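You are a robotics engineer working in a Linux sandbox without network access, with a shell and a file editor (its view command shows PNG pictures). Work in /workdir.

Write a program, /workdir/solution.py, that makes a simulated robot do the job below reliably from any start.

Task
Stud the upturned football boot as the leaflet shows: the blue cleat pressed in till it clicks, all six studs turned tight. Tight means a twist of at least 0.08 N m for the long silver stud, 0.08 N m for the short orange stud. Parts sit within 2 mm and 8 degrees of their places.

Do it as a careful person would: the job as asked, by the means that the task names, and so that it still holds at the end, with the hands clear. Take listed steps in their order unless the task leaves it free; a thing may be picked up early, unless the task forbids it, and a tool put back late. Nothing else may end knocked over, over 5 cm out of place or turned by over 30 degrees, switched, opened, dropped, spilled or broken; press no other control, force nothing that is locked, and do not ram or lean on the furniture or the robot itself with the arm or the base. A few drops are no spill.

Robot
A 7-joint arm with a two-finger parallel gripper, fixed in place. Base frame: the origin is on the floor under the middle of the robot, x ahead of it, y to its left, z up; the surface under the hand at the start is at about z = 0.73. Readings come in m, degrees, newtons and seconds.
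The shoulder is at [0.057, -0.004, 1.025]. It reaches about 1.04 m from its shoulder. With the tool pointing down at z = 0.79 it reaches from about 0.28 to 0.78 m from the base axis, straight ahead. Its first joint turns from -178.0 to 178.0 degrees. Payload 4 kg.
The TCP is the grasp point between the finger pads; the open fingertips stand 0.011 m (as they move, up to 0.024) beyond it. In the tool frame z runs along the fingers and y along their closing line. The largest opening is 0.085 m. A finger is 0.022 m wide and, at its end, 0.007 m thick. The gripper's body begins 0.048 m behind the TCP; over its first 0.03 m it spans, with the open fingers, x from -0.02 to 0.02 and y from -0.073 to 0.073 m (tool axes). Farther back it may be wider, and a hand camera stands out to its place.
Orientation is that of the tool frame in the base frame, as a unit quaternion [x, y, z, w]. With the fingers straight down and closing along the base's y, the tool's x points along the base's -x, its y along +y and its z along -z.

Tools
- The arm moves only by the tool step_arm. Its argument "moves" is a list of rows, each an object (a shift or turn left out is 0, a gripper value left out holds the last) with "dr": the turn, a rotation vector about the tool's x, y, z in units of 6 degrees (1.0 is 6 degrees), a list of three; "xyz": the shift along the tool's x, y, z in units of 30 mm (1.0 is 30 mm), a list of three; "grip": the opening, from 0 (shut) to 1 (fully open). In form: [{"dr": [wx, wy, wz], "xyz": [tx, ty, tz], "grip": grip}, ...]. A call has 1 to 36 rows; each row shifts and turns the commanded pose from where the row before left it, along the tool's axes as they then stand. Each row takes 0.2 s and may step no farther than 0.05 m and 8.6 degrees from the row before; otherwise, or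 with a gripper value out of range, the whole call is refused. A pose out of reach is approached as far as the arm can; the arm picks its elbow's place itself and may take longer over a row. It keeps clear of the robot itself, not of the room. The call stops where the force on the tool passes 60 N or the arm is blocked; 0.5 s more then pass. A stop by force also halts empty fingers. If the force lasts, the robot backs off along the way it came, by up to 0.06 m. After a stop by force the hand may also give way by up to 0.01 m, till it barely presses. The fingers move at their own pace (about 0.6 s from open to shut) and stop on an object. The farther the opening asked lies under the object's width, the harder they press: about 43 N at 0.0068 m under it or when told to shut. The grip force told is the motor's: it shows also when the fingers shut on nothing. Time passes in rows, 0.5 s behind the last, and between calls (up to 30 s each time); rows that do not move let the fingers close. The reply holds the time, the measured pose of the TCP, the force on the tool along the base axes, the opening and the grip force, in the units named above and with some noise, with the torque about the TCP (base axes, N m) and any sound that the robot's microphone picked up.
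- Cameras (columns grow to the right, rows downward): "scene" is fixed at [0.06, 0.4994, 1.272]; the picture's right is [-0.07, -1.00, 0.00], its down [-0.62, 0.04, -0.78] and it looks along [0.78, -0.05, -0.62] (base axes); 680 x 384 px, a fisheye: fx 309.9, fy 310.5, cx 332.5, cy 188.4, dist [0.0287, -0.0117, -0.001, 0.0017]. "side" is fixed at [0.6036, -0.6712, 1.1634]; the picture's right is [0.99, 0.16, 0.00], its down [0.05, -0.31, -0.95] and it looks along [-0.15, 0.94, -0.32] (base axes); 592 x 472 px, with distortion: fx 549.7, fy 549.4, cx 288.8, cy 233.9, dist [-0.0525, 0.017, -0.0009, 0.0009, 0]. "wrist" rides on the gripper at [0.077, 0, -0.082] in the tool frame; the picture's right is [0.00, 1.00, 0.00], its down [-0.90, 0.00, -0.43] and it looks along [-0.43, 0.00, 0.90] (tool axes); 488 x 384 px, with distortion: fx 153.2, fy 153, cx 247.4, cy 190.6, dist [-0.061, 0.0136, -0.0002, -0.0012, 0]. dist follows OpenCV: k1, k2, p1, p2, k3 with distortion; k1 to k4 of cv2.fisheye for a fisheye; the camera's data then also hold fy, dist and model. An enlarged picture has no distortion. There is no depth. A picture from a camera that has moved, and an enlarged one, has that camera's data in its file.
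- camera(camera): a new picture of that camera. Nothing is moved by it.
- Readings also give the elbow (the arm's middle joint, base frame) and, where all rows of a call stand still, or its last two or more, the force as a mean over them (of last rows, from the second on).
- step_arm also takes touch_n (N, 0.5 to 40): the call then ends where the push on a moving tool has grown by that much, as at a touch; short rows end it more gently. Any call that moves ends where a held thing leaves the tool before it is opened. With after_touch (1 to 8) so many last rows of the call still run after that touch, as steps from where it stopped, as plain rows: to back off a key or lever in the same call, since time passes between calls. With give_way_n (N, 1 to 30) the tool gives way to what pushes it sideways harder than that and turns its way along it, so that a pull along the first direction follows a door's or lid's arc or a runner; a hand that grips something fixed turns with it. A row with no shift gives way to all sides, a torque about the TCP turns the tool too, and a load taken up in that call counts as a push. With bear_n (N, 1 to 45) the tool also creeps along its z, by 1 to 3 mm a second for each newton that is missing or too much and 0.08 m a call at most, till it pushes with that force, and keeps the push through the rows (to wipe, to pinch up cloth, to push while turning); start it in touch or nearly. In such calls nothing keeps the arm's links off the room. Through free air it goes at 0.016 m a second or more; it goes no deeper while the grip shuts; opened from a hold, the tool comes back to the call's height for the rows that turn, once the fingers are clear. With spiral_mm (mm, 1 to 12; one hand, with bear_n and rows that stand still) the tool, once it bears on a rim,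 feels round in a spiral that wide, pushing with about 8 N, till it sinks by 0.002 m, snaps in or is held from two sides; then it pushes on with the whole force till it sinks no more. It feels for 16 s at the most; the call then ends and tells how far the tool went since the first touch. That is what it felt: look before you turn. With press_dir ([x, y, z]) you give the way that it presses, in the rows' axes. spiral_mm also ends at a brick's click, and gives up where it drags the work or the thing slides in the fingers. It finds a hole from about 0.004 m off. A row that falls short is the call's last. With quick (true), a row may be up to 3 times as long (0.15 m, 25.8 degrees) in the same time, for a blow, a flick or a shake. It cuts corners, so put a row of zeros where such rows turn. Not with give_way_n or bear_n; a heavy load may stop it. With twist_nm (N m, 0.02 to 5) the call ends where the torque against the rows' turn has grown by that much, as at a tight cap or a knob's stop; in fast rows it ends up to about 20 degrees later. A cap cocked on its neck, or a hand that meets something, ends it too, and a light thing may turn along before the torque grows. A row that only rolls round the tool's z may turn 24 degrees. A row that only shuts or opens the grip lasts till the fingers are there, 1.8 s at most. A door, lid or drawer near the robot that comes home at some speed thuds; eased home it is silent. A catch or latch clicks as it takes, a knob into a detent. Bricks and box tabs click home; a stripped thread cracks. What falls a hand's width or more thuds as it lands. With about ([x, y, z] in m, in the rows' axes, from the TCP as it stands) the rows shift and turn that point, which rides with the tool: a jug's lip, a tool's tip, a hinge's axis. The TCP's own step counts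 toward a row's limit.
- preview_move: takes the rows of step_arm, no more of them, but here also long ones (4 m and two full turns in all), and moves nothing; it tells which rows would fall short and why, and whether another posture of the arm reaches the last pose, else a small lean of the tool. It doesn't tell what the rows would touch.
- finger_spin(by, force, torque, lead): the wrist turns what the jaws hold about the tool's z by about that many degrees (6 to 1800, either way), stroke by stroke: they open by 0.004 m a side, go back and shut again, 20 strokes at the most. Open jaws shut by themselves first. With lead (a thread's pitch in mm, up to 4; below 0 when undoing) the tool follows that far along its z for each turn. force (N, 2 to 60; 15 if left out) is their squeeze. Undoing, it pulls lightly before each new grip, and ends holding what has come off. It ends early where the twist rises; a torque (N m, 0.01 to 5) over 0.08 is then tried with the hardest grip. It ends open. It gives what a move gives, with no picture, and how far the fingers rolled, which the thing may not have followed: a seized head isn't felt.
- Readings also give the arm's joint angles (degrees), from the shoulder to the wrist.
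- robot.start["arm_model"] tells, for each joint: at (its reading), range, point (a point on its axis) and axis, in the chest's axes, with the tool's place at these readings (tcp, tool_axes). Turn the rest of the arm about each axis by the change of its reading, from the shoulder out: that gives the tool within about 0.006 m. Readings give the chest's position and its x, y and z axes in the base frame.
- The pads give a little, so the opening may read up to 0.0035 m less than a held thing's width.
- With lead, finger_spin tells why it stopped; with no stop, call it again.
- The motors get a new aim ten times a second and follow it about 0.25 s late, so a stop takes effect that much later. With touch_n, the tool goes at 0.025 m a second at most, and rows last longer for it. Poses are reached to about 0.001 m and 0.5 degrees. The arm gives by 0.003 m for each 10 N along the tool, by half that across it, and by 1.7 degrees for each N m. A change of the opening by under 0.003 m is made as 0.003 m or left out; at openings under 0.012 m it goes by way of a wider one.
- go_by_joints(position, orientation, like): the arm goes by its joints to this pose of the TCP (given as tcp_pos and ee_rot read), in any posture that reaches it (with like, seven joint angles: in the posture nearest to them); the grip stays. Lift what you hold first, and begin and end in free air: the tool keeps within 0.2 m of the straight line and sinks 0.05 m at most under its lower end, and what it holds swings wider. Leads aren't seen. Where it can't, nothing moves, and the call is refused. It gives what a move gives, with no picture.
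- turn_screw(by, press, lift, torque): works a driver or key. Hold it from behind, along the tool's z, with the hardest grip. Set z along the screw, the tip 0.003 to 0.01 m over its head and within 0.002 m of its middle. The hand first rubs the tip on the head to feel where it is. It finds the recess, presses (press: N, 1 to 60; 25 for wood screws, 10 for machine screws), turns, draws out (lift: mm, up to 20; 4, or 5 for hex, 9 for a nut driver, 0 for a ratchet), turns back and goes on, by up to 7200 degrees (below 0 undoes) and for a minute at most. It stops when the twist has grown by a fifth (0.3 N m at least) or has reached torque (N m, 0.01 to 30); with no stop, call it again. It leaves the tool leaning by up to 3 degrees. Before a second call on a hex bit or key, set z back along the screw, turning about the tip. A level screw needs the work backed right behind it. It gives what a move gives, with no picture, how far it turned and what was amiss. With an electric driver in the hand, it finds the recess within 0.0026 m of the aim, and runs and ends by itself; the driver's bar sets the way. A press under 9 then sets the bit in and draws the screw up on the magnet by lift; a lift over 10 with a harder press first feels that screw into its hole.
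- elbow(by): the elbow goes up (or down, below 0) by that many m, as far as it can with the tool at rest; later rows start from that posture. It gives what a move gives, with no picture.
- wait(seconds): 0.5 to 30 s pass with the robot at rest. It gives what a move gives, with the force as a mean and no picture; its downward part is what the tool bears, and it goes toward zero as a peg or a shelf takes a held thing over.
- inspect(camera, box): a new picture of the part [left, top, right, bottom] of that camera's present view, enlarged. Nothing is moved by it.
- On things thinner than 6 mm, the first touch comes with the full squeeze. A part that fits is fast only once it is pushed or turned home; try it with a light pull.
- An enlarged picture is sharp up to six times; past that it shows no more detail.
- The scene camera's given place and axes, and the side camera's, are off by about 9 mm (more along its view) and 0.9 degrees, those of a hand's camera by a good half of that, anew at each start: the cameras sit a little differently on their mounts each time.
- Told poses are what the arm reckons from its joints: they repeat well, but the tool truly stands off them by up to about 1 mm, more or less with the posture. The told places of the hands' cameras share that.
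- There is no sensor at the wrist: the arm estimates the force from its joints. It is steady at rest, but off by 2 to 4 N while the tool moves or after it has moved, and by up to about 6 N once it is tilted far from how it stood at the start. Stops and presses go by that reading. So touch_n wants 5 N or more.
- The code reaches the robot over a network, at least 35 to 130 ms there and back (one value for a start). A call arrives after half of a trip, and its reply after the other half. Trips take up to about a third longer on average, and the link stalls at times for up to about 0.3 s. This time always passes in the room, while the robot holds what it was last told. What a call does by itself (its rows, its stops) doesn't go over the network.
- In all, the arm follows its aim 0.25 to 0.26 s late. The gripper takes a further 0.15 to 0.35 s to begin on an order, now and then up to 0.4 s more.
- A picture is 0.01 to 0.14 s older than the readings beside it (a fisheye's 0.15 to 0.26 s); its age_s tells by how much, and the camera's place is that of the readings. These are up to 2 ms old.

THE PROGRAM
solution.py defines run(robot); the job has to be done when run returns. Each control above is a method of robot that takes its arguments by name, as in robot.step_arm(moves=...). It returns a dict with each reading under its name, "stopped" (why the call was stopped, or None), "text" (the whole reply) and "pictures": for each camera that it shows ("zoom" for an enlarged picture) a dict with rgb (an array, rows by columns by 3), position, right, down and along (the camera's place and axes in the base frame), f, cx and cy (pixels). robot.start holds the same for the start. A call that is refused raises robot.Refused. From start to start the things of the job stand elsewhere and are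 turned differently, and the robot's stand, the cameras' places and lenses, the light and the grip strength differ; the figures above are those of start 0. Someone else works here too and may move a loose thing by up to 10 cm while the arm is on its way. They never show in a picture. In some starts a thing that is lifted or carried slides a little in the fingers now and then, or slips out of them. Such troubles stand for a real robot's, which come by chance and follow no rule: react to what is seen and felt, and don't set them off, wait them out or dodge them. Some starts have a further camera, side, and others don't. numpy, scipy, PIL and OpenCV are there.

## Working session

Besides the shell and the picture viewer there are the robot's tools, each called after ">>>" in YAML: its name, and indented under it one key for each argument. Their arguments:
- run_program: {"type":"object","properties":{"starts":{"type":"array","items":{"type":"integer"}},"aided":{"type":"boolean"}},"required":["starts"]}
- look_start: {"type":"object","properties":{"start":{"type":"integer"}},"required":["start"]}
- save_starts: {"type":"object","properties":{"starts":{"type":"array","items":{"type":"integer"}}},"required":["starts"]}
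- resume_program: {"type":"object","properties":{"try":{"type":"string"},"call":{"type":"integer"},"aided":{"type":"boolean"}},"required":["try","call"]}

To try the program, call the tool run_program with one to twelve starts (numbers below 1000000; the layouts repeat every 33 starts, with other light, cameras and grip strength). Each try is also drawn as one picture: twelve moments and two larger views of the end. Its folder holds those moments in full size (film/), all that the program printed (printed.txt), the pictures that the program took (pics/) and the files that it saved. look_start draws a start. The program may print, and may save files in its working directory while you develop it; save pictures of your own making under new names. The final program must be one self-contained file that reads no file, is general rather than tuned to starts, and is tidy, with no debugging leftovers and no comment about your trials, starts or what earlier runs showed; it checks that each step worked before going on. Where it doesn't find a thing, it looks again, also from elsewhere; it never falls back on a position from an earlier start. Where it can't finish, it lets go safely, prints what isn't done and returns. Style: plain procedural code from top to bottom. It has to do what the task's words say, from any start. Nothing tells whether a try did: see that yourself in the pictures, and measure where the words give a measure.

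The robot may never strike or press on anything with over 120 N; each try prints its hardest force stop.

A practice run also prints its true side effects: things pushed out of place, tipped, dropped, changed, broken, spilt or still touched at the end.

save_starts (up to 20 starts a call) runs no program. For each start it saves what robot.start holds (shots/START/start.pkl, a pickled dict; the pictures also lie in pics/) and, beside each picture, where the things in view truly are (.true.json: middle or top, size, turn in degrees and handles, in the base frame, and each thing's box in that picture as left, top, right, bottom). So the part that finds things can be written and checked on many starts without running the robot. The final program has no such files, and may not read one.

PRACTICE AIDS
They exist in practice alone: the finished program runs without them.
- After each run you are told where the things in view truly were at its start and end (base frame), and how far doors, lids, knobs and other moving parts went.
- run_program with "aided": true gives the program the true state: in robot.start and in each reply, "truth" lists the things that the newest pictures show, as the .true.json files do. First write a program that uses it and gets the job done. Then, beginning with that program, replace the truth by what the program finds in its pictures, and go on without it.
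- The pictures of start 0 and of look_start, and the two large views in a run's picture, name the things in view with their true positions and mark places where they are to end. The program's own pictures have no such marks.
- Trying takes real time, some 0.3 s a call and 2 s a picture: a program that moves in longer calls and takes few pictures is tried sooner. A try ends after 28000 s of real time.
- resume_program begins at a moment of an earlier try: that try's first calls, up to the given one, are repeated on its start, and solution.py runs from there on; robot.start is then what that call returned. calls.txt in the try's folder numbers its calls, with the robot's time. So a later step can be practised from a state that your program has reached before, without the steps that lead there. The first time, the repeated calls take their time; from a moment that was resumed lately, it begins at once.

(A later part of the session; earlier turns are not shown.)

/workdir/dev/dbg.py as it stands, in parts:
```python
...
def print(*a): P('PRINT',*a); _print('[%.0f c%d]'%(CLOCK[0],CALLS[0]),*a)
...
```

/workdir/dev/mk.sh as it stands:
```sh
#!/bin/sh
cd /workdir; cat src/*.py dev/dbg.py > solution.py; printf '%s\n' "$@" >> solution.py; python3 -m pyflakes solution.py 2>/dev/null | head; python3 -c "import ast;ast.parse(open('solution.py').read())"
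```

>>> run_program:
  starts: [104,105,106,107,108,109,110,111,112,113,114,115]

```text
start 104: the program ran to its end; ended at 5486 s after 2932 calls; force stops 0; side effects: none; picture: runs/047_start104/film.png
truly, at the start (base frame, m): blue centre cleat middle [0.675, -0.036, 0.736], turned 142.0 degrees; long silver stud middle [0.686, -0.177, 0.738], turned -25.0 degrees; long silver stud middle [0.622, -0.126, 0.738], turned 78.0 degrees; short orange stud middle [0.444, 0.057, 0.738], turned -149.0 degrees; short orange stud middle [0.529, -0.038, 0.738], turned 179.0 degrees; short orange stud middle [0.587, 0.063, 0.738], turned 120.0 degrees; short orange stud middle [0.568, -0.083, 0.738], turned 146.0 degrees
truly, at the end (base frame, m): blue centre cleat middle [0.762, 0.007, 0.866], turned 135.0 degrees; long silver stud middle [0.64, 0.1, 0.87], turned -115.0 degrees; long silver stud middle [0.671, 0.13, 0.87], turned -96.0 degrees; short orange stud middle [0.72, 0.011, 0.867], turned -75.0 degrees; short orange stud middle [0.768, -0.035, 0.867], turned -126.0 degrees; short orange stud middle [0.801, -0.002, 0.867], turned -135.0 degrees; short orange stud middle [0.761, 0.052, 0.867], turned -136.0 degrees; black heel tip middle [0.842, -0.233, 0.745], turned 45.0 degrees; black heel tip middle [0.889, -0.186, 0.745], turned 45.0 degrees
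Setback: no loose long silver stud was found.
Setback: no loose long silver stud was found.
Setback: the hand cannot get at a long silver stud.
Setback: no loose long silver stud was found.
Setback: no loose long silver stud was found.
Setback: no loose long silver stud was found.
The cleat is in and the studs are tight.

start 105: the program ran to its end; ended at 2400 s after 2034 calls; force stops 0; side effects: none; picture: runs/047_start105/film.png
truly, at the start (base frame, m): blue centre cleat middle [0.546, 0.08, 0.736], turned 21.0 degrees; long silver stud middle [0.341, 0.167, 0.738], turned -36.0 degrees; long silver stud middle [0.638, -0.032, 0.738], turned 87.0 degrees; short orange stud middle [0.598, 0.046, 0.738], turned 7.0 degrees; short orange stud middle [0.659, -0.006, 0.738], turned 130.0 degrees; short orange stud middle [0.629, -0.114, 0.738], turned -125.0 degrees; short orange stud middle [0.4, 0.085, 0.738], turned -137.0 degrees; boot leaflet middle [0.347, 0.414, 0.863], turned -46.0 degrees
truly, at the end (base frame, m): blue centre cleat middle [0.656, 0.114, 0.866], turned 135.0 degrees; long silver stud middle [0.534, 0.206, 0.87], turned -165.0 degrees; long silver stud middle [0.565, 0.236, 0.87], turned -45.0 degrees; short orange stud middle [0.662, 0.071, 0.867], turned -135.0 degrees; short orange stud middle [0.695, 0.104, 0.867], turned -175.0 degrees; short orange stud middle [0.614, 0.117, 0.867], turned -135.0 degrees; short orange stud middle [0.655, 0.158, 0.867], turned -125.0 degrees; black heel tip middle [0.736, -0.127, 0.745], turned 45.0 degrees; black heel tip middle [0.783, -0.08, 0.745], turned 45.0 degrees
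The cleat is in and the studs are tight.

start 106: the program ran to its end; ended at 2451 s after 1877 calls; force stops 0; side effects: none; picture: runs/047_start106/film.png
truly, at the start (base frame, m): blue centre cleat middle [0.73, -0.033, 0.736], turned 97.0 degrees; long silver stud middle [0.564, 0.165, 0.738], turned 23.0 degrees; long silver stud middle [0.461, 0.229, 0.738], turned -97.0 degrees; short orange stud middle [0.529, 0.14, 0.738], turned 120.0 degrees; short orange stud middle [0.652, 0.07, 0.738], turned 97.0 degrees; short orange stud middle [0.572, 0.086, 0.738], turned -64.0 degrees; short orange stud middle [0.375, 0.172, 0.738], turned -40.0 degrees; boot leaflet middle [0.388, 0.473, 0.863], turned -45.0 degrees
truly, at the end (base frame, m): blue centre cleat middle [0.691, 0.149, 0.866], turned 135.0 degrees; long silver stud middle [0.57, 0.241, 0.87], turned -135.0 degrees; long silver stud middle [0.6, 0.272, 0.87], turned -175.0 degrees; short orange stud middle [0.731, 0.14, 0.867], turned -165.0 degrees; short orange stud middle [0.649, 0.152, 0.867], turned -134.0 degrees; short orange stud middle [0.697, 0.107, 0.867], turned -135.0 degrees; short orange stud middle [0.69, 0.193, 0.867], turned -125.0 degrees; black heel tip middle [0.771, -0.091, 0.745], turned 45.0 degrees; black heel tip middle [0.818, -0.045, 0.745], turned 45.0 degrees
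The cleat is in and the studs are tight.

start 107: the program ran to its end; ended at 2273 s after 1954 calls; force stops 0; side effects: none; picture: runs/047_start107/film.png
truly, at the start (base frame, m): blue centre cleat middle [0.487, 0.152, 0.736], turned -65.0 degrees; long silver stud middle [0.53, 0.113, 0.738], turned -100.0 degrees; long silver stud middle [0.468, 0.025, 0.738], turned 43.0 degrees; short orange stud middle [0.664, -0.146, 0.738], turned 74.0 degrees; short orange stud middle [0.594, 0.025, 0.738], turned -161.0 degrees; short orange stud middle [0.388, 0.139, 0.738], turned 75.0 degrees; short orange stud middle [0.607, -0.134, 0.738], turned -116.0 degrees
truly, at the end (base frame, m): blue centre cleat middle [0.691, 0.078, 0.866], turned 135.0 degrees; long silver stud middle [0.57, 0.17, 0.87], turned -135.0 degrees; long silver stud middle [0.6, 0.201, 0.87], turned -175.0 degrees; short orange stud middle [0.69, 0.122, 0.867], turned -125.0 degrees; short orange stud middle [0.731, 0.069, 0.867], turned -175.0 degrees; short orange stud middle [0.697, 0.036, 0.867], turned -135.0 degrees; short orange stud middle [0.649, 0.081, 0.867], turned 45.0 degrees; black heel tip middle [0.771, -0.162, 0.745], turned 45.0 degrees; black heel tip middle [0.818, -0.115, 0.745], turned 45.0 degrees; worn heel tip middle [0.863, -0.237, 0.87], turned 45.0 degrees
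The cleat is in and the studs are tight.

start 108: the program ran to its end; ended at 2469 s after 1978 calls; force stops 0; side effects: none; picture: runs/047_start108/film.png
truly, at the start (base frame, m): blue centre cleat middle [0.728, 0.052, 0.736], turned 63.0 degrees; long silver stud middle [0.552, 0.062, 0.738], turned -151.0 degrees; long silver stud middle [0.486, 0.119, 0.738], turned -148.0 degrees; short orange stud middle [0.637, -0.014, 0.738], turned 1.0 degrees; short orange stud middle [0.317, 0.25, 0.738], turned -135.0 degrees; short orange stud middle [0.551, -0.068, 0.738], turned -107.0 degrees; short orange stud middle [0.441, 0.059, 0.738], turned 21.0 degrees; boot leaflet middle [0.306, 0.461, 0.863], turned -43.0 degrees
truly, at the end (base frame, m): blue centre cleat middle [0.62, 0.149, 0.866], turned 135.0 degrees; long silver stud middle [0.53, 0.272, 0.87], turned -115.0 degrees; long silver stud middle [0.499, 0.241, 0.87], turned -75.0 degrees; short orange stud middle [0.62, 0.193, 0.867], turned 175.0 degrees; short orange stud middle [0.66, 0.14, 0.867], turned -115.0 degrees; short orange stud middle [0.579, 0.152, 0.867], turned -75.0 degrees; short orange stud middle [0.627, 0.106, 0.867], turned -135.0 degrees; black heel tip middle [0.701, -0.091, 0.745], turned 45.0 degrees
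The cleat is in and the studs are tight.

start 109: the program ran to its end; ended at 2426 s after 1967 calls; force stops 0; side effects: none; picture: runs/047_start109/film.png
truly, at the start (base frame, m): blue centre cleat middle [0.518, 0.127, 0.736], turned -152.0 degrees; long silver stud middle [0.375, 0.129, 0.738], turned -89.0 degrees; long silver stud middle [0.53, 0.064, 0.738], turned 34.0 degrees; short orange stud middle [0.572, 0.081, 0.738], turned 23.0 degrees; short orange stud middle [0.675, -0.083, 0.738], turned 16.0 degrees; short orange stud middle [0.468, 0.126, 0.738], turned -79.0 degrees; short orange stud middle [0.392, 0.219, 0.738], turned 172.0 degrees; boot leaflet middle [0.353, 0.437, 0.863], turned -45.0 degrees
truly, at the end (base frame, m): blue centre cleat middle [0.656, 0.114, 0.866], turned 135.0 degrees; long silver stud middle [0.534, 0.206, 0.87], turned 165.0 degrees; long silver stud middle [0.565, 0.236, 0.87], turned -175.0 degrees; short orange stud middle [0.695, 0.104, 0.867], turned -175.0 degrees; short orange stud middle [0.614, 0.117, 0.867], turned -135.0 degrees; short orange stud middle [0.662, 0.071, 0.867], turned -135.0 degrees; short orange stud middle [0.655, 0.158, 0.867], turned 175.0 degrees; black heel tip middle [0.736, -0.127, 0.745], turned 45.0 degrees; black heel tip middle [0.783, -0.08, 0.745], turned 45.0 degrees
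The cleat is in and the studs are tight.

start 110: the program ran to its end; ended at 2568 s after 2001 calls; force stops 0; side effects: none; picture: runs/047_start110/film.png
truly, at the start (base frame, m): blue centre cleat middle [0.62, 0.094, 0.736], turned 133.0 degrees; long silver stud middle [0.484, 0.201, 0.738], turned -135.0 degrees; long silver stud middle [0.436, 0.189, 0.738], turned -62.0 degrees; short orange stud middle [0.709, 0.002, 0.738], turned -21.0 degrees; short orange stud middle [0.658, 0.049, 0.738], turned -172.0 degrees; short orange stud middle [0.484, 0.094, 0.738], turned 101.0 degrees; short orange stud middle [0.57, 0.13, 0.738], turned -98.0 degrees; boot leaflet middle [0.431, 0.437, 0.863], turned -45.0 degrees
truly, at the end (base frame, m): blue centre cleat middle [0.726, 0.114, 0.866], turned 135.0 degrees; long silver stud middle [0.636, 0.236, 0.87], turned -175.0 degrees; long silver stud middle [0.605, 0.206, 0.87], turned -135.0 degrees; short orange stud middle [0.685, 0.117, 0.867], turned -135.0 degrees; short orange stud middle [0.733, 0.071, 0.867], turned -135.0 degrees; short orange stud middle [0.766, 0.104, 0.867], turned -145.0 degrees; short orange stud middle [0.726, 0.158, 0.867], turned -125.0 degrees; black heel tip middle [0.807, -0.127, 0.745], turned 45.0 degrees; black heel tip middle [0.853, -0.08, 0.745], turned 45.0 degrees; worn heel tip middle [0.898, -0.202, 0.87], turned 45.0 degrees
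The cleat is in and the studs are tight.

start 111: the program ran to its end; ended at 2545 s after 1965 calls; force stops 0; side effects: none; picture: runs/047_start111/film.png
truly, at the start (base frame, m): blue centre cleat middle [0.661, 0.053, 0.736], turned -9.0 degrees; long silver stud middle [0.439, 0.128, 0.738], turned -59.0 degrees; long silver stud middle [0.485, 0.088, 0.738], turned -147.0 degrees; short orange stud middle [0.735, -0.004, 0.738], turned -126.0 degrees; short orange stud middle [0.685, -0.058, 0.738], turned 75.0 degrees; short orange stud middle [0.442, 0.225, 0.738], turned 46.0 degrees; short orange stud middle [0.524, 0.161, 0.738], turned 65.0 degrees; boot leaflet middle [0.388, 0.473, 0.863], turned -45.0 degrees
truly, at the end (base frame, m): blue centre cleat middle [0.691, 0.149, 0.866], turned 135.0 degrees; long silver stud middle [0.57, 0.241, 0.87], turned -135.0 degrees; long silver stud middle [0.6, 0.272, 0.87], turned -115.0 degrees; short orange stud middle [0.69, 0.193, 0.867], turned -125.0 degrees; short orange stud middle [0.649, 0.152, 0.867], turned -136.0 degrees; short orange stud middle [0.731, 0.14, 0.867], turned -105.0 degrees; short orange stud middle [0.697, 0.106, 0.867], turned -135.0 degrees; black heel tip middle [0.771, -0.091, 0.745], turned 45.0 degrees; black heel tip middle [0.818, -0.045, 0.745], turned 45.0 degrees; worn heel tip middle [0.863, -0.167, 0.87], turned 45.0 degrees
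The cleat is in and the studs are tight.

start 112: the program ran to its end; ended at 2610 s after 2015 calls; force stops 0; side effects: none; picture: runs/047_start112/film.png
truly, at the start (base frame, m): blue centre cleat middle [0.697, 0.079, 0.736], turned -78.0 degrees; long silver stud middle [0.432, 0.292, 0.738], turned -128.0 degrees; long silver stud middle [0.428, 0.228, 0.738], turned 113.0 degrees; short orange stud middle [0.519, 0.269, 0.738], turned -179.0 degrees; short orange stud middle [0.444, 0.175, 0.738], turned 148.0 degrees; short orange stud middle [0.688, -0.063, 0.738], turned -107.0 degrees; short orange stud middle [0.654, 0.124, 0.738], turned 7.0 degrees; boot leaflet middle [0.411, 0.503, 0.863], turned -47.0 degrees
truly, at the end (base frame, m): blue centre cleat middle [0.727, 0.184, 0.866], turned 135.0 degrees; long silver stud middle [0.605, 0.277, 0.87], turned -134.0 degrees; long silver stud middle [0.636, 0.307, 0.87], turned -174.0 degrees; short orange stud middle [0.733, 0.142, 0.867], turned -145.0 degrees; short orange stud middle [0.726, 0.228, 0.867], turned -135.0 degrees; short orange stud middle [0.685, 0.187, 0.867], turned -136.0 degrees; short orange stud middle [0.766, 0.175, 0.867], turned -125.0 degrees; black heel tip middle [0.807, -0.056, 0.745], turned 45.0 degrees; black heel tip middle [0.853, -0.009, 0.745], turned 45.0 degrees
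Setback: the long silver stud is not where it was seen.
The cleat is in and the studs are tight.

start 113: the program ran to its end; ended at 2973 s after 2186 calls; force stops 0; side effects: none; picture: runs/047_start113/film.png
truly, at the start (base frame, m): blue centre cleat middle [0.615, 0.076, 0.736], turned -124.0 degrees; long silver stud middle [0.556, 0.144, 0.738], turned 14.0 degrees; long silver stud middle [0.651, 0.05, 0.738], turned -51.0 degrees; short orange stud middle [0.719, -0.023, 0.738], turned -133.0 degrees; short orange stud middle [0.468, 0.296, 0.738], turned 97.0 degrees; short orange stud middle [0.702, 0.171, 0.738], turned 60.0 degrees; short orange stud middle [0.733, 0.026, 0.738], turned 155.0 degrees; boot leaflet middle [0.471, 0.509, 0.863], turned -49.0 degrees
truly, at the end (base frame, m): blue centre cleat middle [0.762, 0.22, 0.866], turned 134.0 degrees; long silver stud middle [0.671, 0.342, 0.87], turned -165.0 degrees; long silver stud middle [0.641, 0.312, 0.87], turned -165.0 degrees; short orange stud middle [0.72, 0.223, 0.867], turned -128.0 degrees; short orange stud middle [0.761, 0.264, 0.867], turned -175.0 degrees; short orange stud middle [0.801, 0.21, 0.867], turned -165.0 degrees; short orange stud middle [0.768, 0.177, 0.867], turned -175.0 degrees; black heel tip middle [0.842, -0.021, 0.745], turned 45.0 degrees; black heel tip middle [0.889, 0.026, 0.745], turned 45.0 degrees
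The cleat is in and the studs are tight.

start 114: the program ran to its end; ended at 2630 s after 2048 calls; force stops 0; side effects: none; picture: runs/047_start114/film.png
truly, at the start (base frame, m): blue centre cleat middle [0.461, 0.031, 0.736], turned -151.0 degrees; long silver stud middle [0.567, -0.062, 0.738], turned 133.0 degrees; long silver stud middle [0.514, 0.137, 0.738], turned -103.0 degrees; short orange stud middle [0.591, 0.087, 0.738], turned 128.0 degrees; short orange stud middle [0.354, 0.138, 0.738], turned 47.0 degrees; short orange stud middle [0.538, 0.097, 0.738], turned -74.0 degrees; short orange stud middle [0.639, -0.145, 0.738], turned 150.0 degrees
truly, at the end (base frame, m): blue centre cleat middle [0.656, 0.114, 0.866], turned 135.0 degrees; long silver stud middle [0.565, 0.236, 0.87], turned -175.0 degrees; long silver stud middle [0.534, 0.206, 0.87], turned -125.0 degrees; short orange stud middle [0.614, 0.117, 0.867], turned -135.0 degrees; short orange stud middle [0.695, 0.104, 0.867], turned -175.0 degrees; short orange stud middle [0.662, 0.071, 0.867], turned -135.0 degrees; short orange stud middle [0.655, 0.158, 0.867], turned -126.0 degrees; black heel tip middle [0.736, -0.127, 0.745], turned 45.0 degrees; black heel tip middle [0.783, -0.08, 0.745], turned 45.0 degrees
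The cleat is in and the studs are tight.

start 115: the program ran to its end; ended at 2470 s after 2089 calls; force stops 0; side effects: none; picture: runs/047_start115/film.png
truly, at the start (base frame, m): blue centre cleat middle [0.333, 0.464, 0.736], turned -142.0 degrees; long silver stud middle [0.201, 0.476, 0.738], turned 66.0 degrees; long silver stud middle [0.249, 0.357, 0.738], turned -83.0 degrees; short orange stud middle [0.128, 0.46, 0.738], turned -89.0 degrees; short orange stud middle [0.224, 0.439, 0.738], turned -114.0 degrees; short orange stud middle [0.502, 0.349, 0.738], turned -105.0 degrees; short orange stud middle [0.495, 0.415, 0.738], turned -170.0 degrees; boot leaflet middle [-0.116, 0.517, 0.863], turned -2.0 degrees
truly, at the end (base frame, m): blue centre cleat middle [0.333, 0.544, 0.866], turned 180.0 degrees; long silver stud middle [0.182, 0.524, 0.87], turned -90.0 degrees; long silver stud middle [0.182, 0.567, 0.87], turned -70.0 degrees; short orange stud middle [0.368, 0.566, 0.867], turned -130.0 degrees; short orange stud middle [0.368, 0.519, 0.867], turned -30.0 degrees; short orange stud middle [0.301, 0.517, 0.867], turned -30.0 degrees; short orange stud middle [0.301, 0.575, 0.867], turned -80.0 degrees; black heel tip middle [0.56, 0.431, 0.745], turned 90.0 degrees; black heel tip middle [0.56, 0.497, 0.745], turned 90.0 degrees
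Setback: there is no way to the boot.
Setback: there is no way to the boot.
Setback: there is no way to the boot.
Setback: there is no way to the boot.
Setback: there is no way to the boot.
Setback: there is no way to the boot.
Setback: there is no way to the boot.
The cleat is in and the studs are tight.
```

```bash
cd /workdir && ls runs/047_start104/pics | wc -l && ls runs/047_start104/pics | head -8 && ls runs/047_start104/pics | tail -4; ls runs/047_start115/pics | wc -l; cat runs/047_start115/pics/$(ls runs/047_start115/pics | grep json | sed -n 10p); cat dev/tr.sh dev/v1.py mont.py
```

```text
1480
000_scene.json
000_scene.png
000_side.json
000_side.png
000_wrist.json
000_wrist.png
004_zoom.json
004_zoom.png
995_zoom.json
995_zoom.png
996_zoom.json
996_zoom.png
418
{"position": [0.2683, 0.42, 1.1245], "right": [1.0, -0.0069, 0.0008], "down": [-0.0069, -0.9999, 0.0081], "along": [0.0008, -0.0081, -1.0], "f": 752.7, "cx": 141.9, "cy": 117.6, "age_s": 0.043}#!/bin/sh
# usage: tr.sh run from_call to_call [width]
awk -F'|' -v a=$2 -v b=$3 '{c=substr($3,2)+0; if(c>=a&&c<=b) print}' /workdir/runs/$1/trace.txt | grep -v -e '] @' -e '> stops so far: [0-9]* F' -e 'settle miss' -e '] fit \[' | cut -d'|' -f3- | sed -e 's/array//g' -e 's/  */ /g' | cut -c1-${4:-170}
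__name__='x'
exec(open('/workdir/dev/f1.py').read())
ims=[]
for a in sys.argv[1:]:
    run,ids=a.split(':'); V=load(run)
    for i in eval('['+ids+']'):
        im=bgr(V[i]); cv2.putText(im,f'{run[9:]}:{i}',(4,20),0,.7,(0,255,0),2); ims.append(im)
print(ims[0].shape)
mont(ims,'v/a.png',4 if len(ims)>6 else 3,.8 if len(ims)>6 else 1)
import sys,cv2,numpy as np,glob,os
def mont(files,out,cols=3,scale=1.0,label=True):
    ims=[cv2.imread(f) if isinstance(f,str) else f for f in files]
    h=max(i.shape[0] for i in ims); w=max(i.shape[1] for i in ims)
    rows=(len(ims)+cols-1)//cols
    M=np.zeros((rows*h,cols*w,3),np.uint8)
    for k,i in enumerate(ims):
        M[k//cols*h:k//cols*h+i.shape[0],k%cols*w:k%cols*w+i.shape[1]]=i
        if label and isinstance(files[k],str): cv2.putText(M,os.path.basename(files[k])[:-4],(k%cols*w+4,k//cols*h+18),0,0.6,(0,255,0),2)
    if scale!=1: M=cv2.resize(M,None,fx=scale,fy=scale,interpolation=cv2.INTER_AREA if scale<1 else cv2.INTER_CUBIC)
    cv2.imwrite(out,M)
if __name__=='__main__':
    mont(sys.argv[4:],sys.argv[1],int(sys.argv[2]),float(sys.argv[3]))
```

View /workdir/runs/047_start104/film.png

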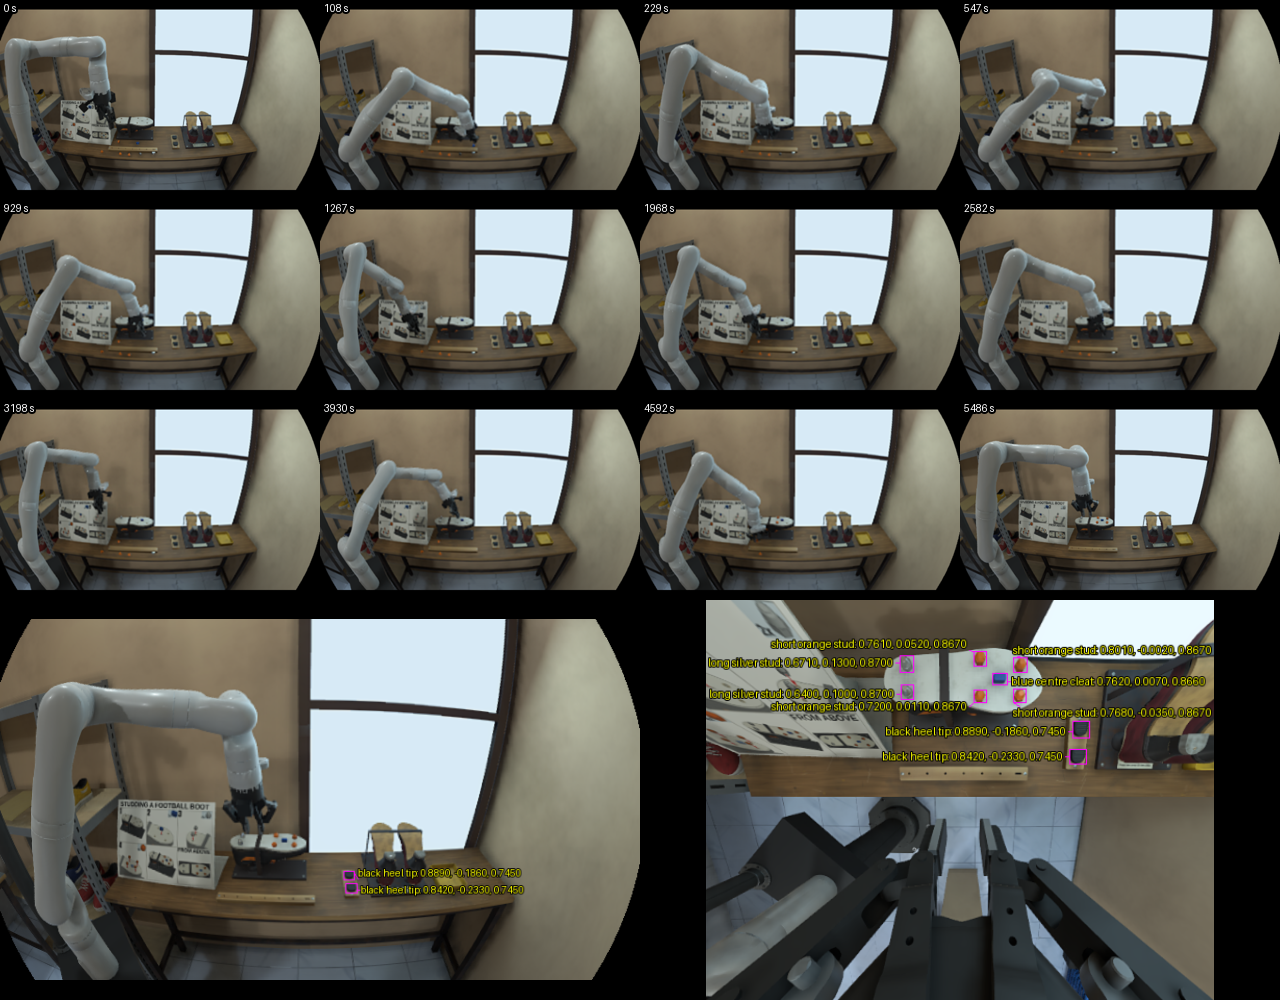

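View /workdir/runs/047_start115/film.png

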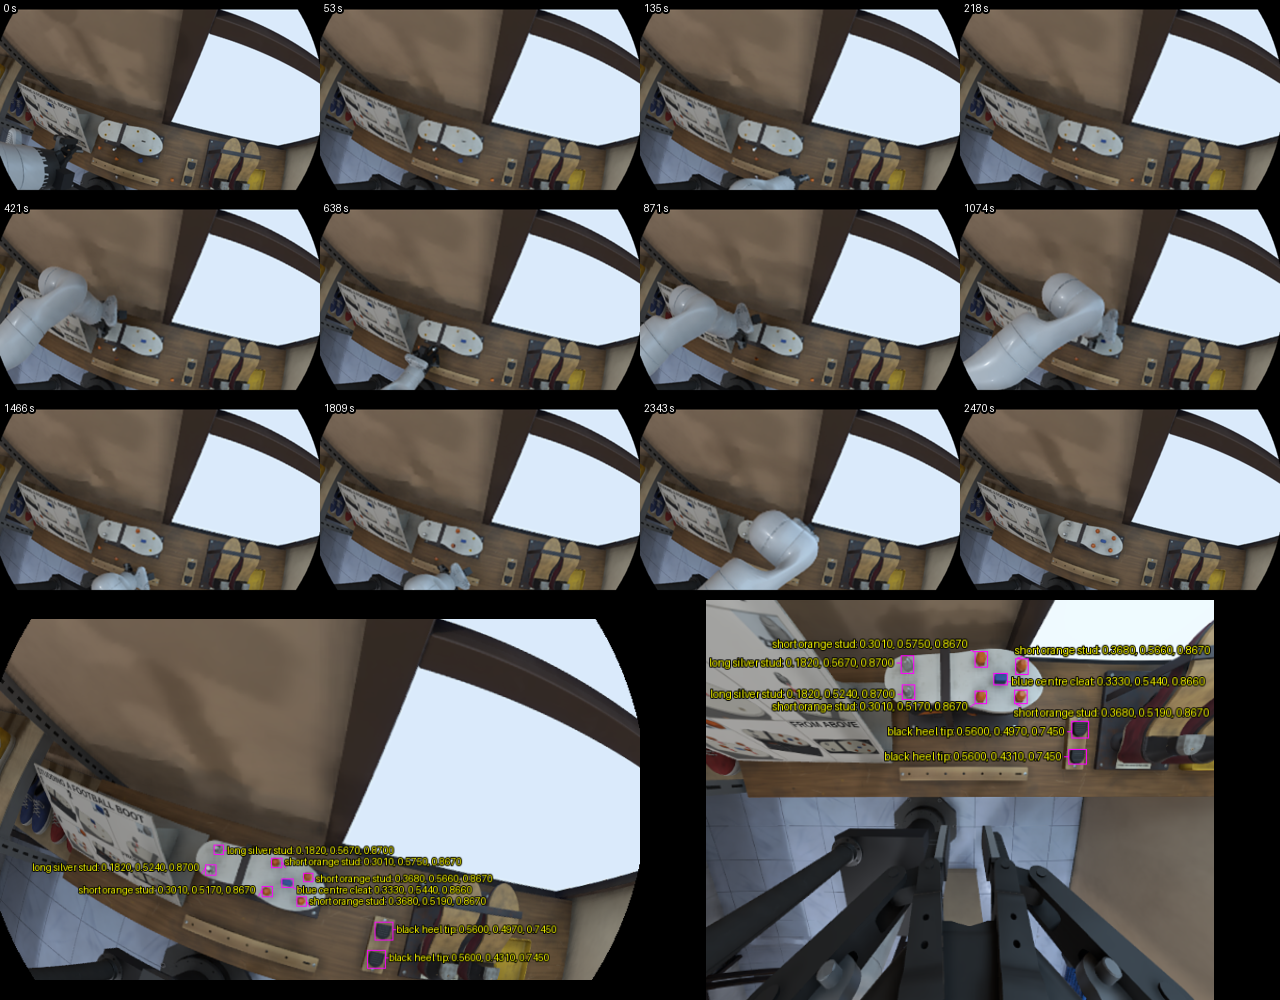

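```bash
cd /workdir && python3 - <<'EOF'
import itertools
L=[l.split() for l in open('runs/047_start115/calls.txt')]
L=[l for l in L if l and l[0].isdigit()]
out=[]
for k,g in itertools.groupby(L,key=lambda l:l[3]):
    g=list(g); out.append(('%s%d'%({'step_arm':'s','inspect':'i','go_by_joints':'G'}.get(k,k),len(g)))+('@%s'%g[0][0] if len(g)>20 else ''))
print(' '.join(out))
EOF
sh dev/mk.sh
```

```text
s1 G1 i5 G1 s1 i5 G1 s1 i4 G1 s1 i4 G1 s1 i1 G1 s1 i1 G1 s1 i1 s1 G2 s1 i12 G1 s1 i4 G1 s1 i6 s1 G1 s1 i1 s4 G2 s5 i1 s1 G1 s1 i1 s5 i1 G4 s1 i1 s6 i1 s1 G3 s1 i1 s6 G2 s1 i2 s5 G1 s1 i1 s9 G1 s1 i11 G1 s1 i4 G1 s1 i5 s1 G1 s1 i1 s5 i1 G3 s1 i1 s6 i1 s1 G3 s1 i1 s4 G2 s1 i2 s11 G1 s1 i1 s263@216 G1 s1 i1 s8 G1 s1 i10 G1 s1 i4 G1 s1 i5 s1 G1 s1 i1 s4 G1 s5 i1 s1 G2 s1 i1 s5 i1 G4 s1 i1 s11 i1 s1 G3 s1 i1 s4 G2 s1 i2 s37@574 G1 s1 i1 G1 s1 i1 s180@617 G1 s1 i1 s8 G1 s1 i9 G1 s1 i4 G1 s1 i5 s1 G1 s1 i1 s6 i1 G4 s1 i1 s11 i1 s1 G3 s1 i1 s4 G2 s1 i2 s12 G1 s1 i1 s264@891 G1 s1 i1 s8 G1 s1 i9 G1 s1 i4 G1 s1 i4 s1 G1 s1 i1 s5 i1 G3 s1 i1 s11 i1 s1 G3 s1 i1 s9 G2 s1 i2 s11 G2 s1 i1 s180@1251 G1 s1 i1 s9 G1 s1 i9 s1 G1 s1 i1 s4 G3 s5 i1 s1 G1 s1 i1 s5 i1 G4 s1 i1 s6 i1 s1 G3 s1 i1 s4 G2 s1 i2 s18 G1 s1 i1 s267@1530 G1 s1 i1 s8 G1 s1 i8 s1 G1 s1 i1 s4 G3 s5 i1 s1 G1 s1 i1 s5 i1 G4 s1 i1 G1 s1 i1 s6 i1 s1 G4 s1 i1 s4 G2 s1 i2 s9 G2 s1 i1 s184@1890 G1 s1 i1 s11 G1 s1
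```

>>> run_program:
  starts: [104,115,137,148]
  aided: true

```text
start 104: the program ran to its end; ended at 3376 s after 2475 calls; force stops 0; side effects: none; picture: runs/048_start104/film.png
truly, at the start (base frame, m): blue centre cleat middle [0.675, -0.036, 0.736], turned 142.0 degrees; long silver stud middle [0.686, -0.177, 0.738], turned -25.0 degrees; long silver stud middle [0.622, -0.126, 0.738], turned 78.0 degrees; short orange stud middle [0.444, 0.057, 0.738], turned -149.0 degrees; short orange stud middle [0.529, -0.038, 0.738], turned 179.0 degrees; short orange stud middle [0.587, 0.063, 0.738], turned 120.0 degrees; short orange stud middle [0.568, -0.083, 0.738], turned 146.0 degrees
truly, at the end (base frame, m): blue centre cleat middle [0.762, 0.007, 0.866], turned 135.0 degrees; long silver stud middle [0.64, 0.1, 0.87], turned -110.0 degrees; long silver stud middle [0.671, 0.13, 0.87], turned -155.0 degrees; short orange stud middle [0.72, 0.011, 0.867], turned -75.0 degrees; short orange stud middle [0.768, -0.035, 0.867], turned -124.0 degrees; short orange stud middle [0.801, -0.002, 0.867], turned -135.0 degrees; short orange stud middle [0.761, 0.052, 0.867], turned -135.0 degrees; black heel tip middle [0.842, -0.233, 0.745], turned 45.0 degrees; black heel tip middle [0.889, -0.186, 0.745], turned 45.0 degrees
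[854 c635] Setback: no loose long silver stud was found.
[999 c778] Setback: no loose long silver stud was found.
[1146 c840] Setback: the hand cannot get at a long silver stud.
[1657 c1194] Setback: the hand was stopped while turning: stopped in row 3: the held thing left the tool; the commanded pose is now the measured one.
[3376 c2475] The cleat is in and the studs are tight.
end t=3376 real=2409 calls=2475 views=431 fitted=7

start 115: the program ran to its end; ended at 2701 s after 2268 calls; force stops 0; side effects: none; picture: runs/048_start115/film.png
truly, at the start (base frame, m): blue centre cleat middle [0.333, 0.464, 0.736], turned -142.0 degrees; long silver stud middle [0.201, 0.476, 0.738], turned 66.0 degrees; long silver stud middle [0.249, 0.357, 0.738], turned -83.0 degrees; short orange stud middle [0.128, 0.46, 0.738], turned -89.0 degrees; short orange stud middle [0.224, 0.439, 0.738], turned -114.0 degrees; short orange stud middle [0.502, 0.349, 0.738], turned -105.0 degrees; short orange stud middle [0.495, 0.415, 0.738], turned -170.0 degrees; boot leaflet middle [-0.116, 0.517, 0.863], turned -2.0 degrees
truly, at the end (base frame, m): blue centre cleat middle [0.333, 0.544, 0.866], turned 0.0 degrees; long silver stud middle [0.182, 0.567, 0.87], turned -70.0 degrees; long silver stud middle [0.182, 0.524, 0.87], turned -90.0 degrees; short orange stud middle [0.368, 0.566, 0.867], turned -70.0 degrees; short orange stud middle [0.368, 0.519, 0.867], turned -90.0 degrees; short orange stud middle [0.301, 0.517, 0.867], turned -90.0 degrees; short orange stud middle [0.301, 0.575, 0.867], turned -80.0 degrees; black heel tip middle [0.56, 0.431, 0.745], turned 90.0 degrees; black heel tip middle [0.56, 0.497, 0.745], turned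 90.0 degrees
[96 c76] Setback: the arm was stopped on its way: the held thing left the tool; the commanded pose is now the measured one.
[150 c117] Setback: the arm was stopped on its way: the held thing left the tool; the commanded pose is now the measured one.
[395 c268] Setback: the long silver stud slipped out of the fingers.
[973 c757] Setback: there is no way to the boot.
[978 c761] Setback: there is no way to the boot.
[983 c765] Setback: there is no way to the boot.
[988 c769] Setback: there is no way to the boot.
[992 c773] Setback: there is no way to the boot.
[997 c777] Setback: there is no way to the boot.
[1002 c781] Setback: there is no way to the boot.
[2701 c2268] The cleat is in and the studs are tight.
end t=2701 real=1867 calls=2268 views=266 fitted=7

start 137: the program ran to its end; ended at 2917 s after 2057 calls; force stops 0; side effects: none; picture: runs/048_start137/film.png
truly, at the start (base frame, m): blue centre cleat middle [0.675, -0.036, 0.736], turned 142.0 degrees; long silver stud middle [0.686, -0.177, 0.738], turned -25.0 degrees; long silver stud middle [0.622, -0.126, 0.738], turned 78.0 degrees; short orange stud middle [0.444, 0.057, 0.738], turned -149.0 degrees; short orange stud middle [0.529, -0.038, 0.738], turned 179.0 degrees; short orange stud middle [0.587, 0.063, 0.738], turned 120.0 degrees; short orange stud middle [0.568, -0.083, 0.738], turned 146.0 degrees; boot leaflet middle [0.449, 0.296, 0.863], turned -46.0 degrees
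truly, at the end (base frame, m): blue centre cleat middle [0.762, 0.007, 0.866], turned 135.0 degrees; long silver stud middle [0.64, 0.1, 0.87], turned -105.0 degrees; long silver stud middle [0.671, 0.13, 0.87], turned -95.0 degrees; short orange stud middle [0.72, 0.011, 0.867], turned -135.0 degrees; short orange stud middle [0.768, -0.035, 0.867], turned -124.0 degrees; short orange stud middle [0.801, -0.002, 0.867], turned -135.0 degrees; short orange stud middle [0.761, 0.052, 0.867], turned -135.0 degrees; black heel tip middle [0.842, -0.233, 0.745], turned 45.0 degrees; black heel tip middle [0.889, -0.186, 0.745], turned 45.0 degrees; worn heel tip middle [0.934, -0.308, 0.87], turned 45.0 degrees
[2917 c2057] The cleat is in and the studs are tight.
end t=2917 real=1957 calls=2057 views=184 fitted=7

start 148: the program ran to its end; ended at 2431 s after 2060 calls; force stops 0; side effects: none; picture: runs/048_start148/film.png
truly, at the start (base frame, m): blue centre cleat middle [0.333, 0.463, 0.736], turned -142.0 degrees; long silver stud middle [0.201, 0.475, 0.738], turned 66.0 degrees; long silver stud middle [0.249, 0.357, 0.738], turned -83.0 degrees; short orange stud middle [0.128, 0.46, 0.738], turned -89.0 degrees; short orange stud middle [0.224, 0.439, 0.738], turned -114.0 degrees; short orange stud middle [0.502, 0.348, 0.738], turned -105.0 degrees; short orange stud middle [0.495, 0.415, 0.738], turned -171.0 degrees; boot leaflet middle [-0.116, 0.517, 0.863], turned -2.0 degrees
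truly, at the end (base frame, m): blue centre cleat middle [0.333, 0.544, 0.866], turned 180.0 degrees; long silver stud middle [0.182, 0.524, 0.87], turned -90.0 degrees; long silver stud middle [0.182, 0.567, 0.87], turned -70.0 degrees; short orange stud middle [0.368, 0.565, 0.867], turned -130.0 degrees; short orange stud middle [0.368, 0.518, 0.867], turned -30.0 degrees; short orange stud middle [0.301, 0.575, 0.867], turned -80.0 degrees; short orange stud middle [0.301, 0.517, 0.867], turned -90.0 degrees; black heel tip middle [0.56, 0.431, 0.745], turned 90.0 degrees; black heel tip middle [0.56, 0.497, 0.745], turned 90.0 degrees
[751 c604] Setback: there is no way to the boot.
[756 c608] Setback: there is no way to the boot.
[760 c612] Setback: there is no way to the boot.
[765 c616] Setback: there is no way to the boot.
[770 c620] Setback: there is no way to the boot.
[774 c624] Setback: there is no way to the boot.
[779 c628] Setback: there is no way to the boot.
[2431 c2060] The cleat is in and the studs are tight.
end t=2431 real=1698 calls=2060 views=210 fitted=7
```

```bash
cd /workdir && cp dev/final_v1.txt solution.py; sh dev/tr.sh 048_start148 575 650 200; grep -h 'work\|leaflet' runs/048_start148/trace.txt | cut -c1-200
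```

```text
c576|v110] touch -4.04 off [ 0.3 -0.21] (90, 90, 0)
c577|v110] in -5.04 off [ 0.42 -0.01]
c581|v111] identify silver [46. 0. 6.] s(45.8,0.1,6.5)t0b0/1.04 TRUE ('silver', ([-0.11, 1.59, 0.73]), 0)
c581|v111] move take s(45.8,0.1,6.5)t0b0/1.04 (31, 0, 0) False False
c587|v112] identify silver [46. 0. 6.] s(45.7,-0.9,6.5)t0b0/1.16 TRUE ('silver', ([-0.21, 0.59, 0.73]), 0)
c591|v112] pick None w16.1
c595|v113] held w16.1 prior [-0.27 0. -4.42] a-0 fit [ 0.2 0.2 -4.05] a-0 1.08 free [ 0.2 0.2 -4.05] a-1 1.11 TRUE (([ 0.93, 0.69, -3.8 ]), 0, 0)
c596|v114] sole miss [ 0.36 -0.35 0. ]
c598|v114] touch 0.03 off [0.21 0.48] (60, 0, 0)
c601|v114] touch -0.90 off [0.2 0.18] (60, 0, 0)
c604|v114] NO WAY (0, 0, 0)
c604|v114] PRINT Setback: there is no way to the boot.
c608|v114] NO WAY (0, 0, 0)
c608|v114] PRINT Setback: there is no way to the boot.
c612|v114] NO WAY (0, 0, 0)
c612|v114] PRINT Setback: there is no way to the boot.
c616|v114] NO WAY (0, 0, 0)
c616|v114] PRINT Setback: there is no way to the boot.
c620|v114] NO WAY (0, 0, 0)
c620|v114] PRINT Setback: there is no way to the boot.
c624|v114] NO WAY (0, 0, 0)
c624|v114] PRINT Setback: there is no way to the boot.
c628|v114] NO WAY (0, 0, 0)
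c628|v114] PRINT Setback: there is no way to the boot.
c635|v115] standing 0 {'name': 'long silver stud', 'centre': [0.182, 0.524, 0.874], 'size': [0.016, 0.018, 0.025], 'yaw': 151.0, 'tilt': 0, 'foot_top_z': [0.862, 0.887]}
c638|v116] standing 0 {'name': 'long silver stud', 'centre': [0.182, 0.524, 0.874], 'size': [0.016, 0.018, 0.025], 'yaw': 151.0, 'tilt': 0, 'foot_top_z': [0.862, 0.887]}
[  10|  12|c14|v9] leaflet [-179.   27.  -14.]
[  28|  40|c35|v20] work namespace(heading=0, lean=0, stroke=0, seat=array([0.33, 0.54, 0.86]), turned=None)
[  33|  51|c40|v21] leaflet [-181.43   21.92  -14.24]
[ 179| 227|c154|v56] work namespace(heading=20, lean=0, stroke=60, seat=array([0.18, 0.57, 0.86]), turned=None)
[ 186| 236|c158|v57] leaflet [-181.43   21.92  -14.24]
[ 453| 619|c514|v86] work namespace(heading=60, lean=0, stroke=120, seat=array([0.18, 0.52, 0.86]), turned=None)
[ 458| 628|c518|v87] leaflet [-182.   30.  -14.]
[ 720| 984|c820|v117] work namespace(heading=10, lean=0, stroke=60, seat=array([0.3 , 0.58, 0.86]), turned=None)
[ 724| 993|c824|v118] leaflet [-182.   30.  -14.]
[ 977|1366|c1158|v143] work namespace(heading=60, lean=0, stroke=120, seat=array([0.3 , 0.52, 0.86]), turned=None)
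[ 982|1375|c1162|v144] leaflet [-182.   30.  -14.]
[1193|1679|c1427|v169] work namespace(heading=20, lean=0, stroke=60, seat=array([0.37, 0.57, 0.86]), turned=None)
[1197|1686|c1431|v170] leaflet [-182.   30.  -14.]
[1476|2100|c1795|v190] work namespace(heading=60, lean=0, stroke=120, seat=array([0.37, 0.52, 0.86]), turned=None)
[1480|2109|c1799|v191] leaflet [-182.   30.  -14.]
```

```bash
cd /workdir && grep -h "survey\|TRUE ('silver\|PRINT\|move\|bench" runs/048_start104/trace.txt | grep -v '@' | awk -F'|' '{c=substr($3,2)+0; if(c<1250) print}' | cut -d'|' -f3- | sed -e 's/array//g' -e 's/  */ /g' | cut -c1-260
```

```text
c34|v19] bench [ 0.52 1.49 -1.84] [ 0.5 -0.21 0.16] 1.0007 rack [609.09 -62.84 746.17] -45.16 boot [ -0.08 158.21 116.78] -45.16
c46|v28] identify silver [ 55. -34. -8.] s(53.8,-35.9,-8.0)t90b123/0.88 TRUE ('silver', ([-0.44, -0.29, 0.17]), 90)
c47|v29] identify silver [137. -26. -8.] None TRUE ('silver', None, 90)
c60|v38] identify silver [135. -27. -8.] None TRUE ('silver', None, 90)
c60|v38] survey c(28.1,64.9,-10.2)t90b96/1.55 o(-104.6,72.9,-8.0)t90b165/1.11 o(-14.5,-44.0,-8.0)t90b-168/1.07 o(-73.5,-39.9,-8.0)t90b-135/1.01 o(-200.9,-33.0,-8.0)t90b-104/0.93 s(53.8,-35.9,-8.0)t90b123/0.88
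c60|v38] move relay c(28.1,64.9,-10.2)t90b96/1.55 (-83, -16, 0) (-135, -16, 0) [140.68 49.68 -11.47]
c76|v40] move take c(135.4,44.3,-10.2)t90b44/1.42 (44, 0, 0) False False
c100|v44] move take c(138.0,-0.4,2.5)t0b45/1.26 (0, 10, 0) False False
c145|v55] identify silver [ 55. -34. -8.] s(53.9,-35.8,-8.0)t90b123/0.90 TRUE ('silver', ([-0.24, -0.29, 0.17]), 90)
c147|v57] identify silver [137. -26. -8.] None TRUE ('silver', None, 90)
c162|v68] identify silver [135. -26. -8.] None TRUE ('silver', None, 90)
c162|v68] survey o(-104.3,73.1,-8.0)t90b165/1.11 o(-14.6,-43.8,-8.0)t90b-168/1.07 o(-73.3,-39.6,-8.0)t90b-135/1.02 o(-200.6,-32.7,-8.0)t90b-104/0.97 s(53.9,-35.8,-8.0)t90b123/0.90
c162|v68] move relay s(53.9,-35.8,-8.0)t90b123/0.90 (-57, 0, 0) (65, 0, 0) [127.62 49.62 -14.5 ]
c166|v69] identify silver [ 54. -36. -8.] s(53.8,-35.2,-8.0)t90b123/1.21 TRUE ('silver', ([0.06, 0.21, 0.17]), 90)
c177|v70] identify silver [125. 44. -8.] s(125.4,44.3,-8.0)t90b-114/1.11 TRUE ('silver', ([-0.08, -0.45, 0.17]), 90)
c177|v70] move take s(125.4,44.3,-8.0)t90b-114/1.11 (-115, 0, 0) False False
c182|v71] identify silver [125. 44. -8.] s(125.2,44.5,-8.0)t90b-114/1.23 TRUE ('silver', ([-0.07, -0.25, 0.17]), 90)
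c204|v75] identify silver [46. 0. 6.] s(46.0,-1.4,6.5)t0b45/0.88 TRUE ('silver', ([-1.47, -0.46, 0.67]), 0)
c204|v75] move take s(46.0,-1.4,6.5)t0b45/0.88 (149, 35, 0) False False
c211|v76] identify silver [46. -1. 6.] s(46.4,-0.4,6.5)t0b45/1.44 TRUE ('silver', ([-0.47, 0.04, 0.67]), 0)
c506|v88] identify silver [137. -26. -8.] None TRUE ('silver', None, 90)
c520|v98] identify silver [135. -26. -8.] None TRUE ('silver', None, 90)
c547|v118] identify silver [135. -27. -8.] None TRUE ('silver', None, 90)
c596|v157] identify silver [155. -4. -8.] None TRUE ('silver', None, 90)
c635|v185] survey o(-104.3,73.1,-8.0)t90b165/1.11 o(-14.4,-43.9,-8.0)t90b-168/1.05 o(-73.2,-39.6,-8.0)t90b-136/1.02 o(-200.9,-33.1,-8.0)t90b-103/0.94
c635|v185] PRINT Setback: no loose long silver stud was found.
c650|v193] identify silver [137. -26. -8.] None TRUE ('silver', None, 90)
c663|v202] identify silver [135. -26. -8.] None TRUE ('silver', None, 90)
c690|v222] identify silver [135. -27. -8.] None TRUE ('silver', None, 90)
c740|v262] identify silver [155. -5. -8.] None TRUE ('silver', None, 90)
c778|v289] survey o(-14.7,-43.8,-8.0)t90b-168/1.07 o(-104.6,72.9,-8.0)t90b165/1.06 o(-73.4,-39.7,-8.0)t90b-136/1.02 o(-201.1,-33.0,-8.0)t90b-104/0.95
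c778|v289] PRINT Setback: no loose long silver stud was found.
c793|v297] identify silver [137. -26. -8.] None TRUE ('silver', None, 90)
c804|v304] identify silver [135. -27. -8.] None TRUE ('silver', None, 90)
c827|v323] survey o(-104.4,72.9,-8.0)t90b165/1.11 o(-14.4,-43.9,-8.0)t90b-168/1.06 o(-73.3,-39.8,-8.0)t90b-136/1.02 o(-200.9,-33.1,-8.0)t90b-104/0.94 s(-177.4,167.1,-5.8)t59b89/0.85
c840|v324] PRINT Setback: the hand cannot get at a long silver stud.
c856|v333] identify silver [134. -27. -8.] None TRUE ('silver', None, 90)
c867|v340] identify silver [135. -27. -8.] s(135.3,-27.0,-8.0)t90b18/0.77 TRUE ('silver', ([-0.61, -0.83, 0.17]), 90)
c869|v342] survey o(-104.3,73.3,-8.0)t90b165/1.13 o(-73.4,-39.4,-8.0)t90b-135/1.10 o(-14.6,-43.6,-8.0)t90b-168/1.02 o(-200.9,-33.0,-8.0)t90b-104/0.96 s(135.3,-27.0,-8.0)t90b18/0.77
c869|v342] move relay s(135.3,-27.0,-8.0)t90b18/0.77 (99, 0, 0) (-100, 0, 0) [181.28 47.46 -14.5 ]
c873|v343] identify silver [135. -27. -8.] s(135.4,-26.8,-8.0)t90b18/0.87 TRUE ('silver', ([-0.41, -0.73, 0.17]), 90)
c884|v344] identify silver [180. 39. -8.] s(180.5,38.8,-8.0)t90b-179/1.35 TRUE ('silver', ([-0.15, -0.49, 0.17]), 90)
c884|v344] move take s(180.5,38.8,-8.0)t90b-179/1.35 (-179, -4, 0) False False
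c889|v345] identify silver [180. 39. -8.] s(180.9,38.8,-8.0)t90b-179/1.19 TRUE ('silver', ([ 0.15, -0.79, 0.17]), 90)
c908|v348] identify silver [46. 0. 6.] s(45.2,-1.0,6.5)t0b45/1.07 TRUE ('silver', ([-0.77, -0.56, 0.67]), 0)
c908|v348] move take s(45.2,-1.0,6.5)t0b45/1.07 (115, 30, 0) False False
c915|v349] identify silver [45. -1. 6.] s(45.6,-0.5,6.5)t0b45/1.46 TRUE ('silver', ([-0.07, -0.56, 0.67]), 0)
c1194|v352] PRINT Setback: the hand was stopped while turning: stopped in row 3: the held thing left the tool; the commanded pose is now the measured one.
c1228|v366] survey o(-104.3,72.8,-8.0)t90b165/1.11 o(-14.4,-43.9,-8.0)t90b-168/1.08 o(-73.2,-39.8,-8.0)t90b-136/1.03 o(-200.6,-33.0,-8.0)t90b-104/0.99
c1228|v366] move take o(-14.4,-43.9,-8.0)t90b-168/1.08 (-168, 0, 0) False False
```

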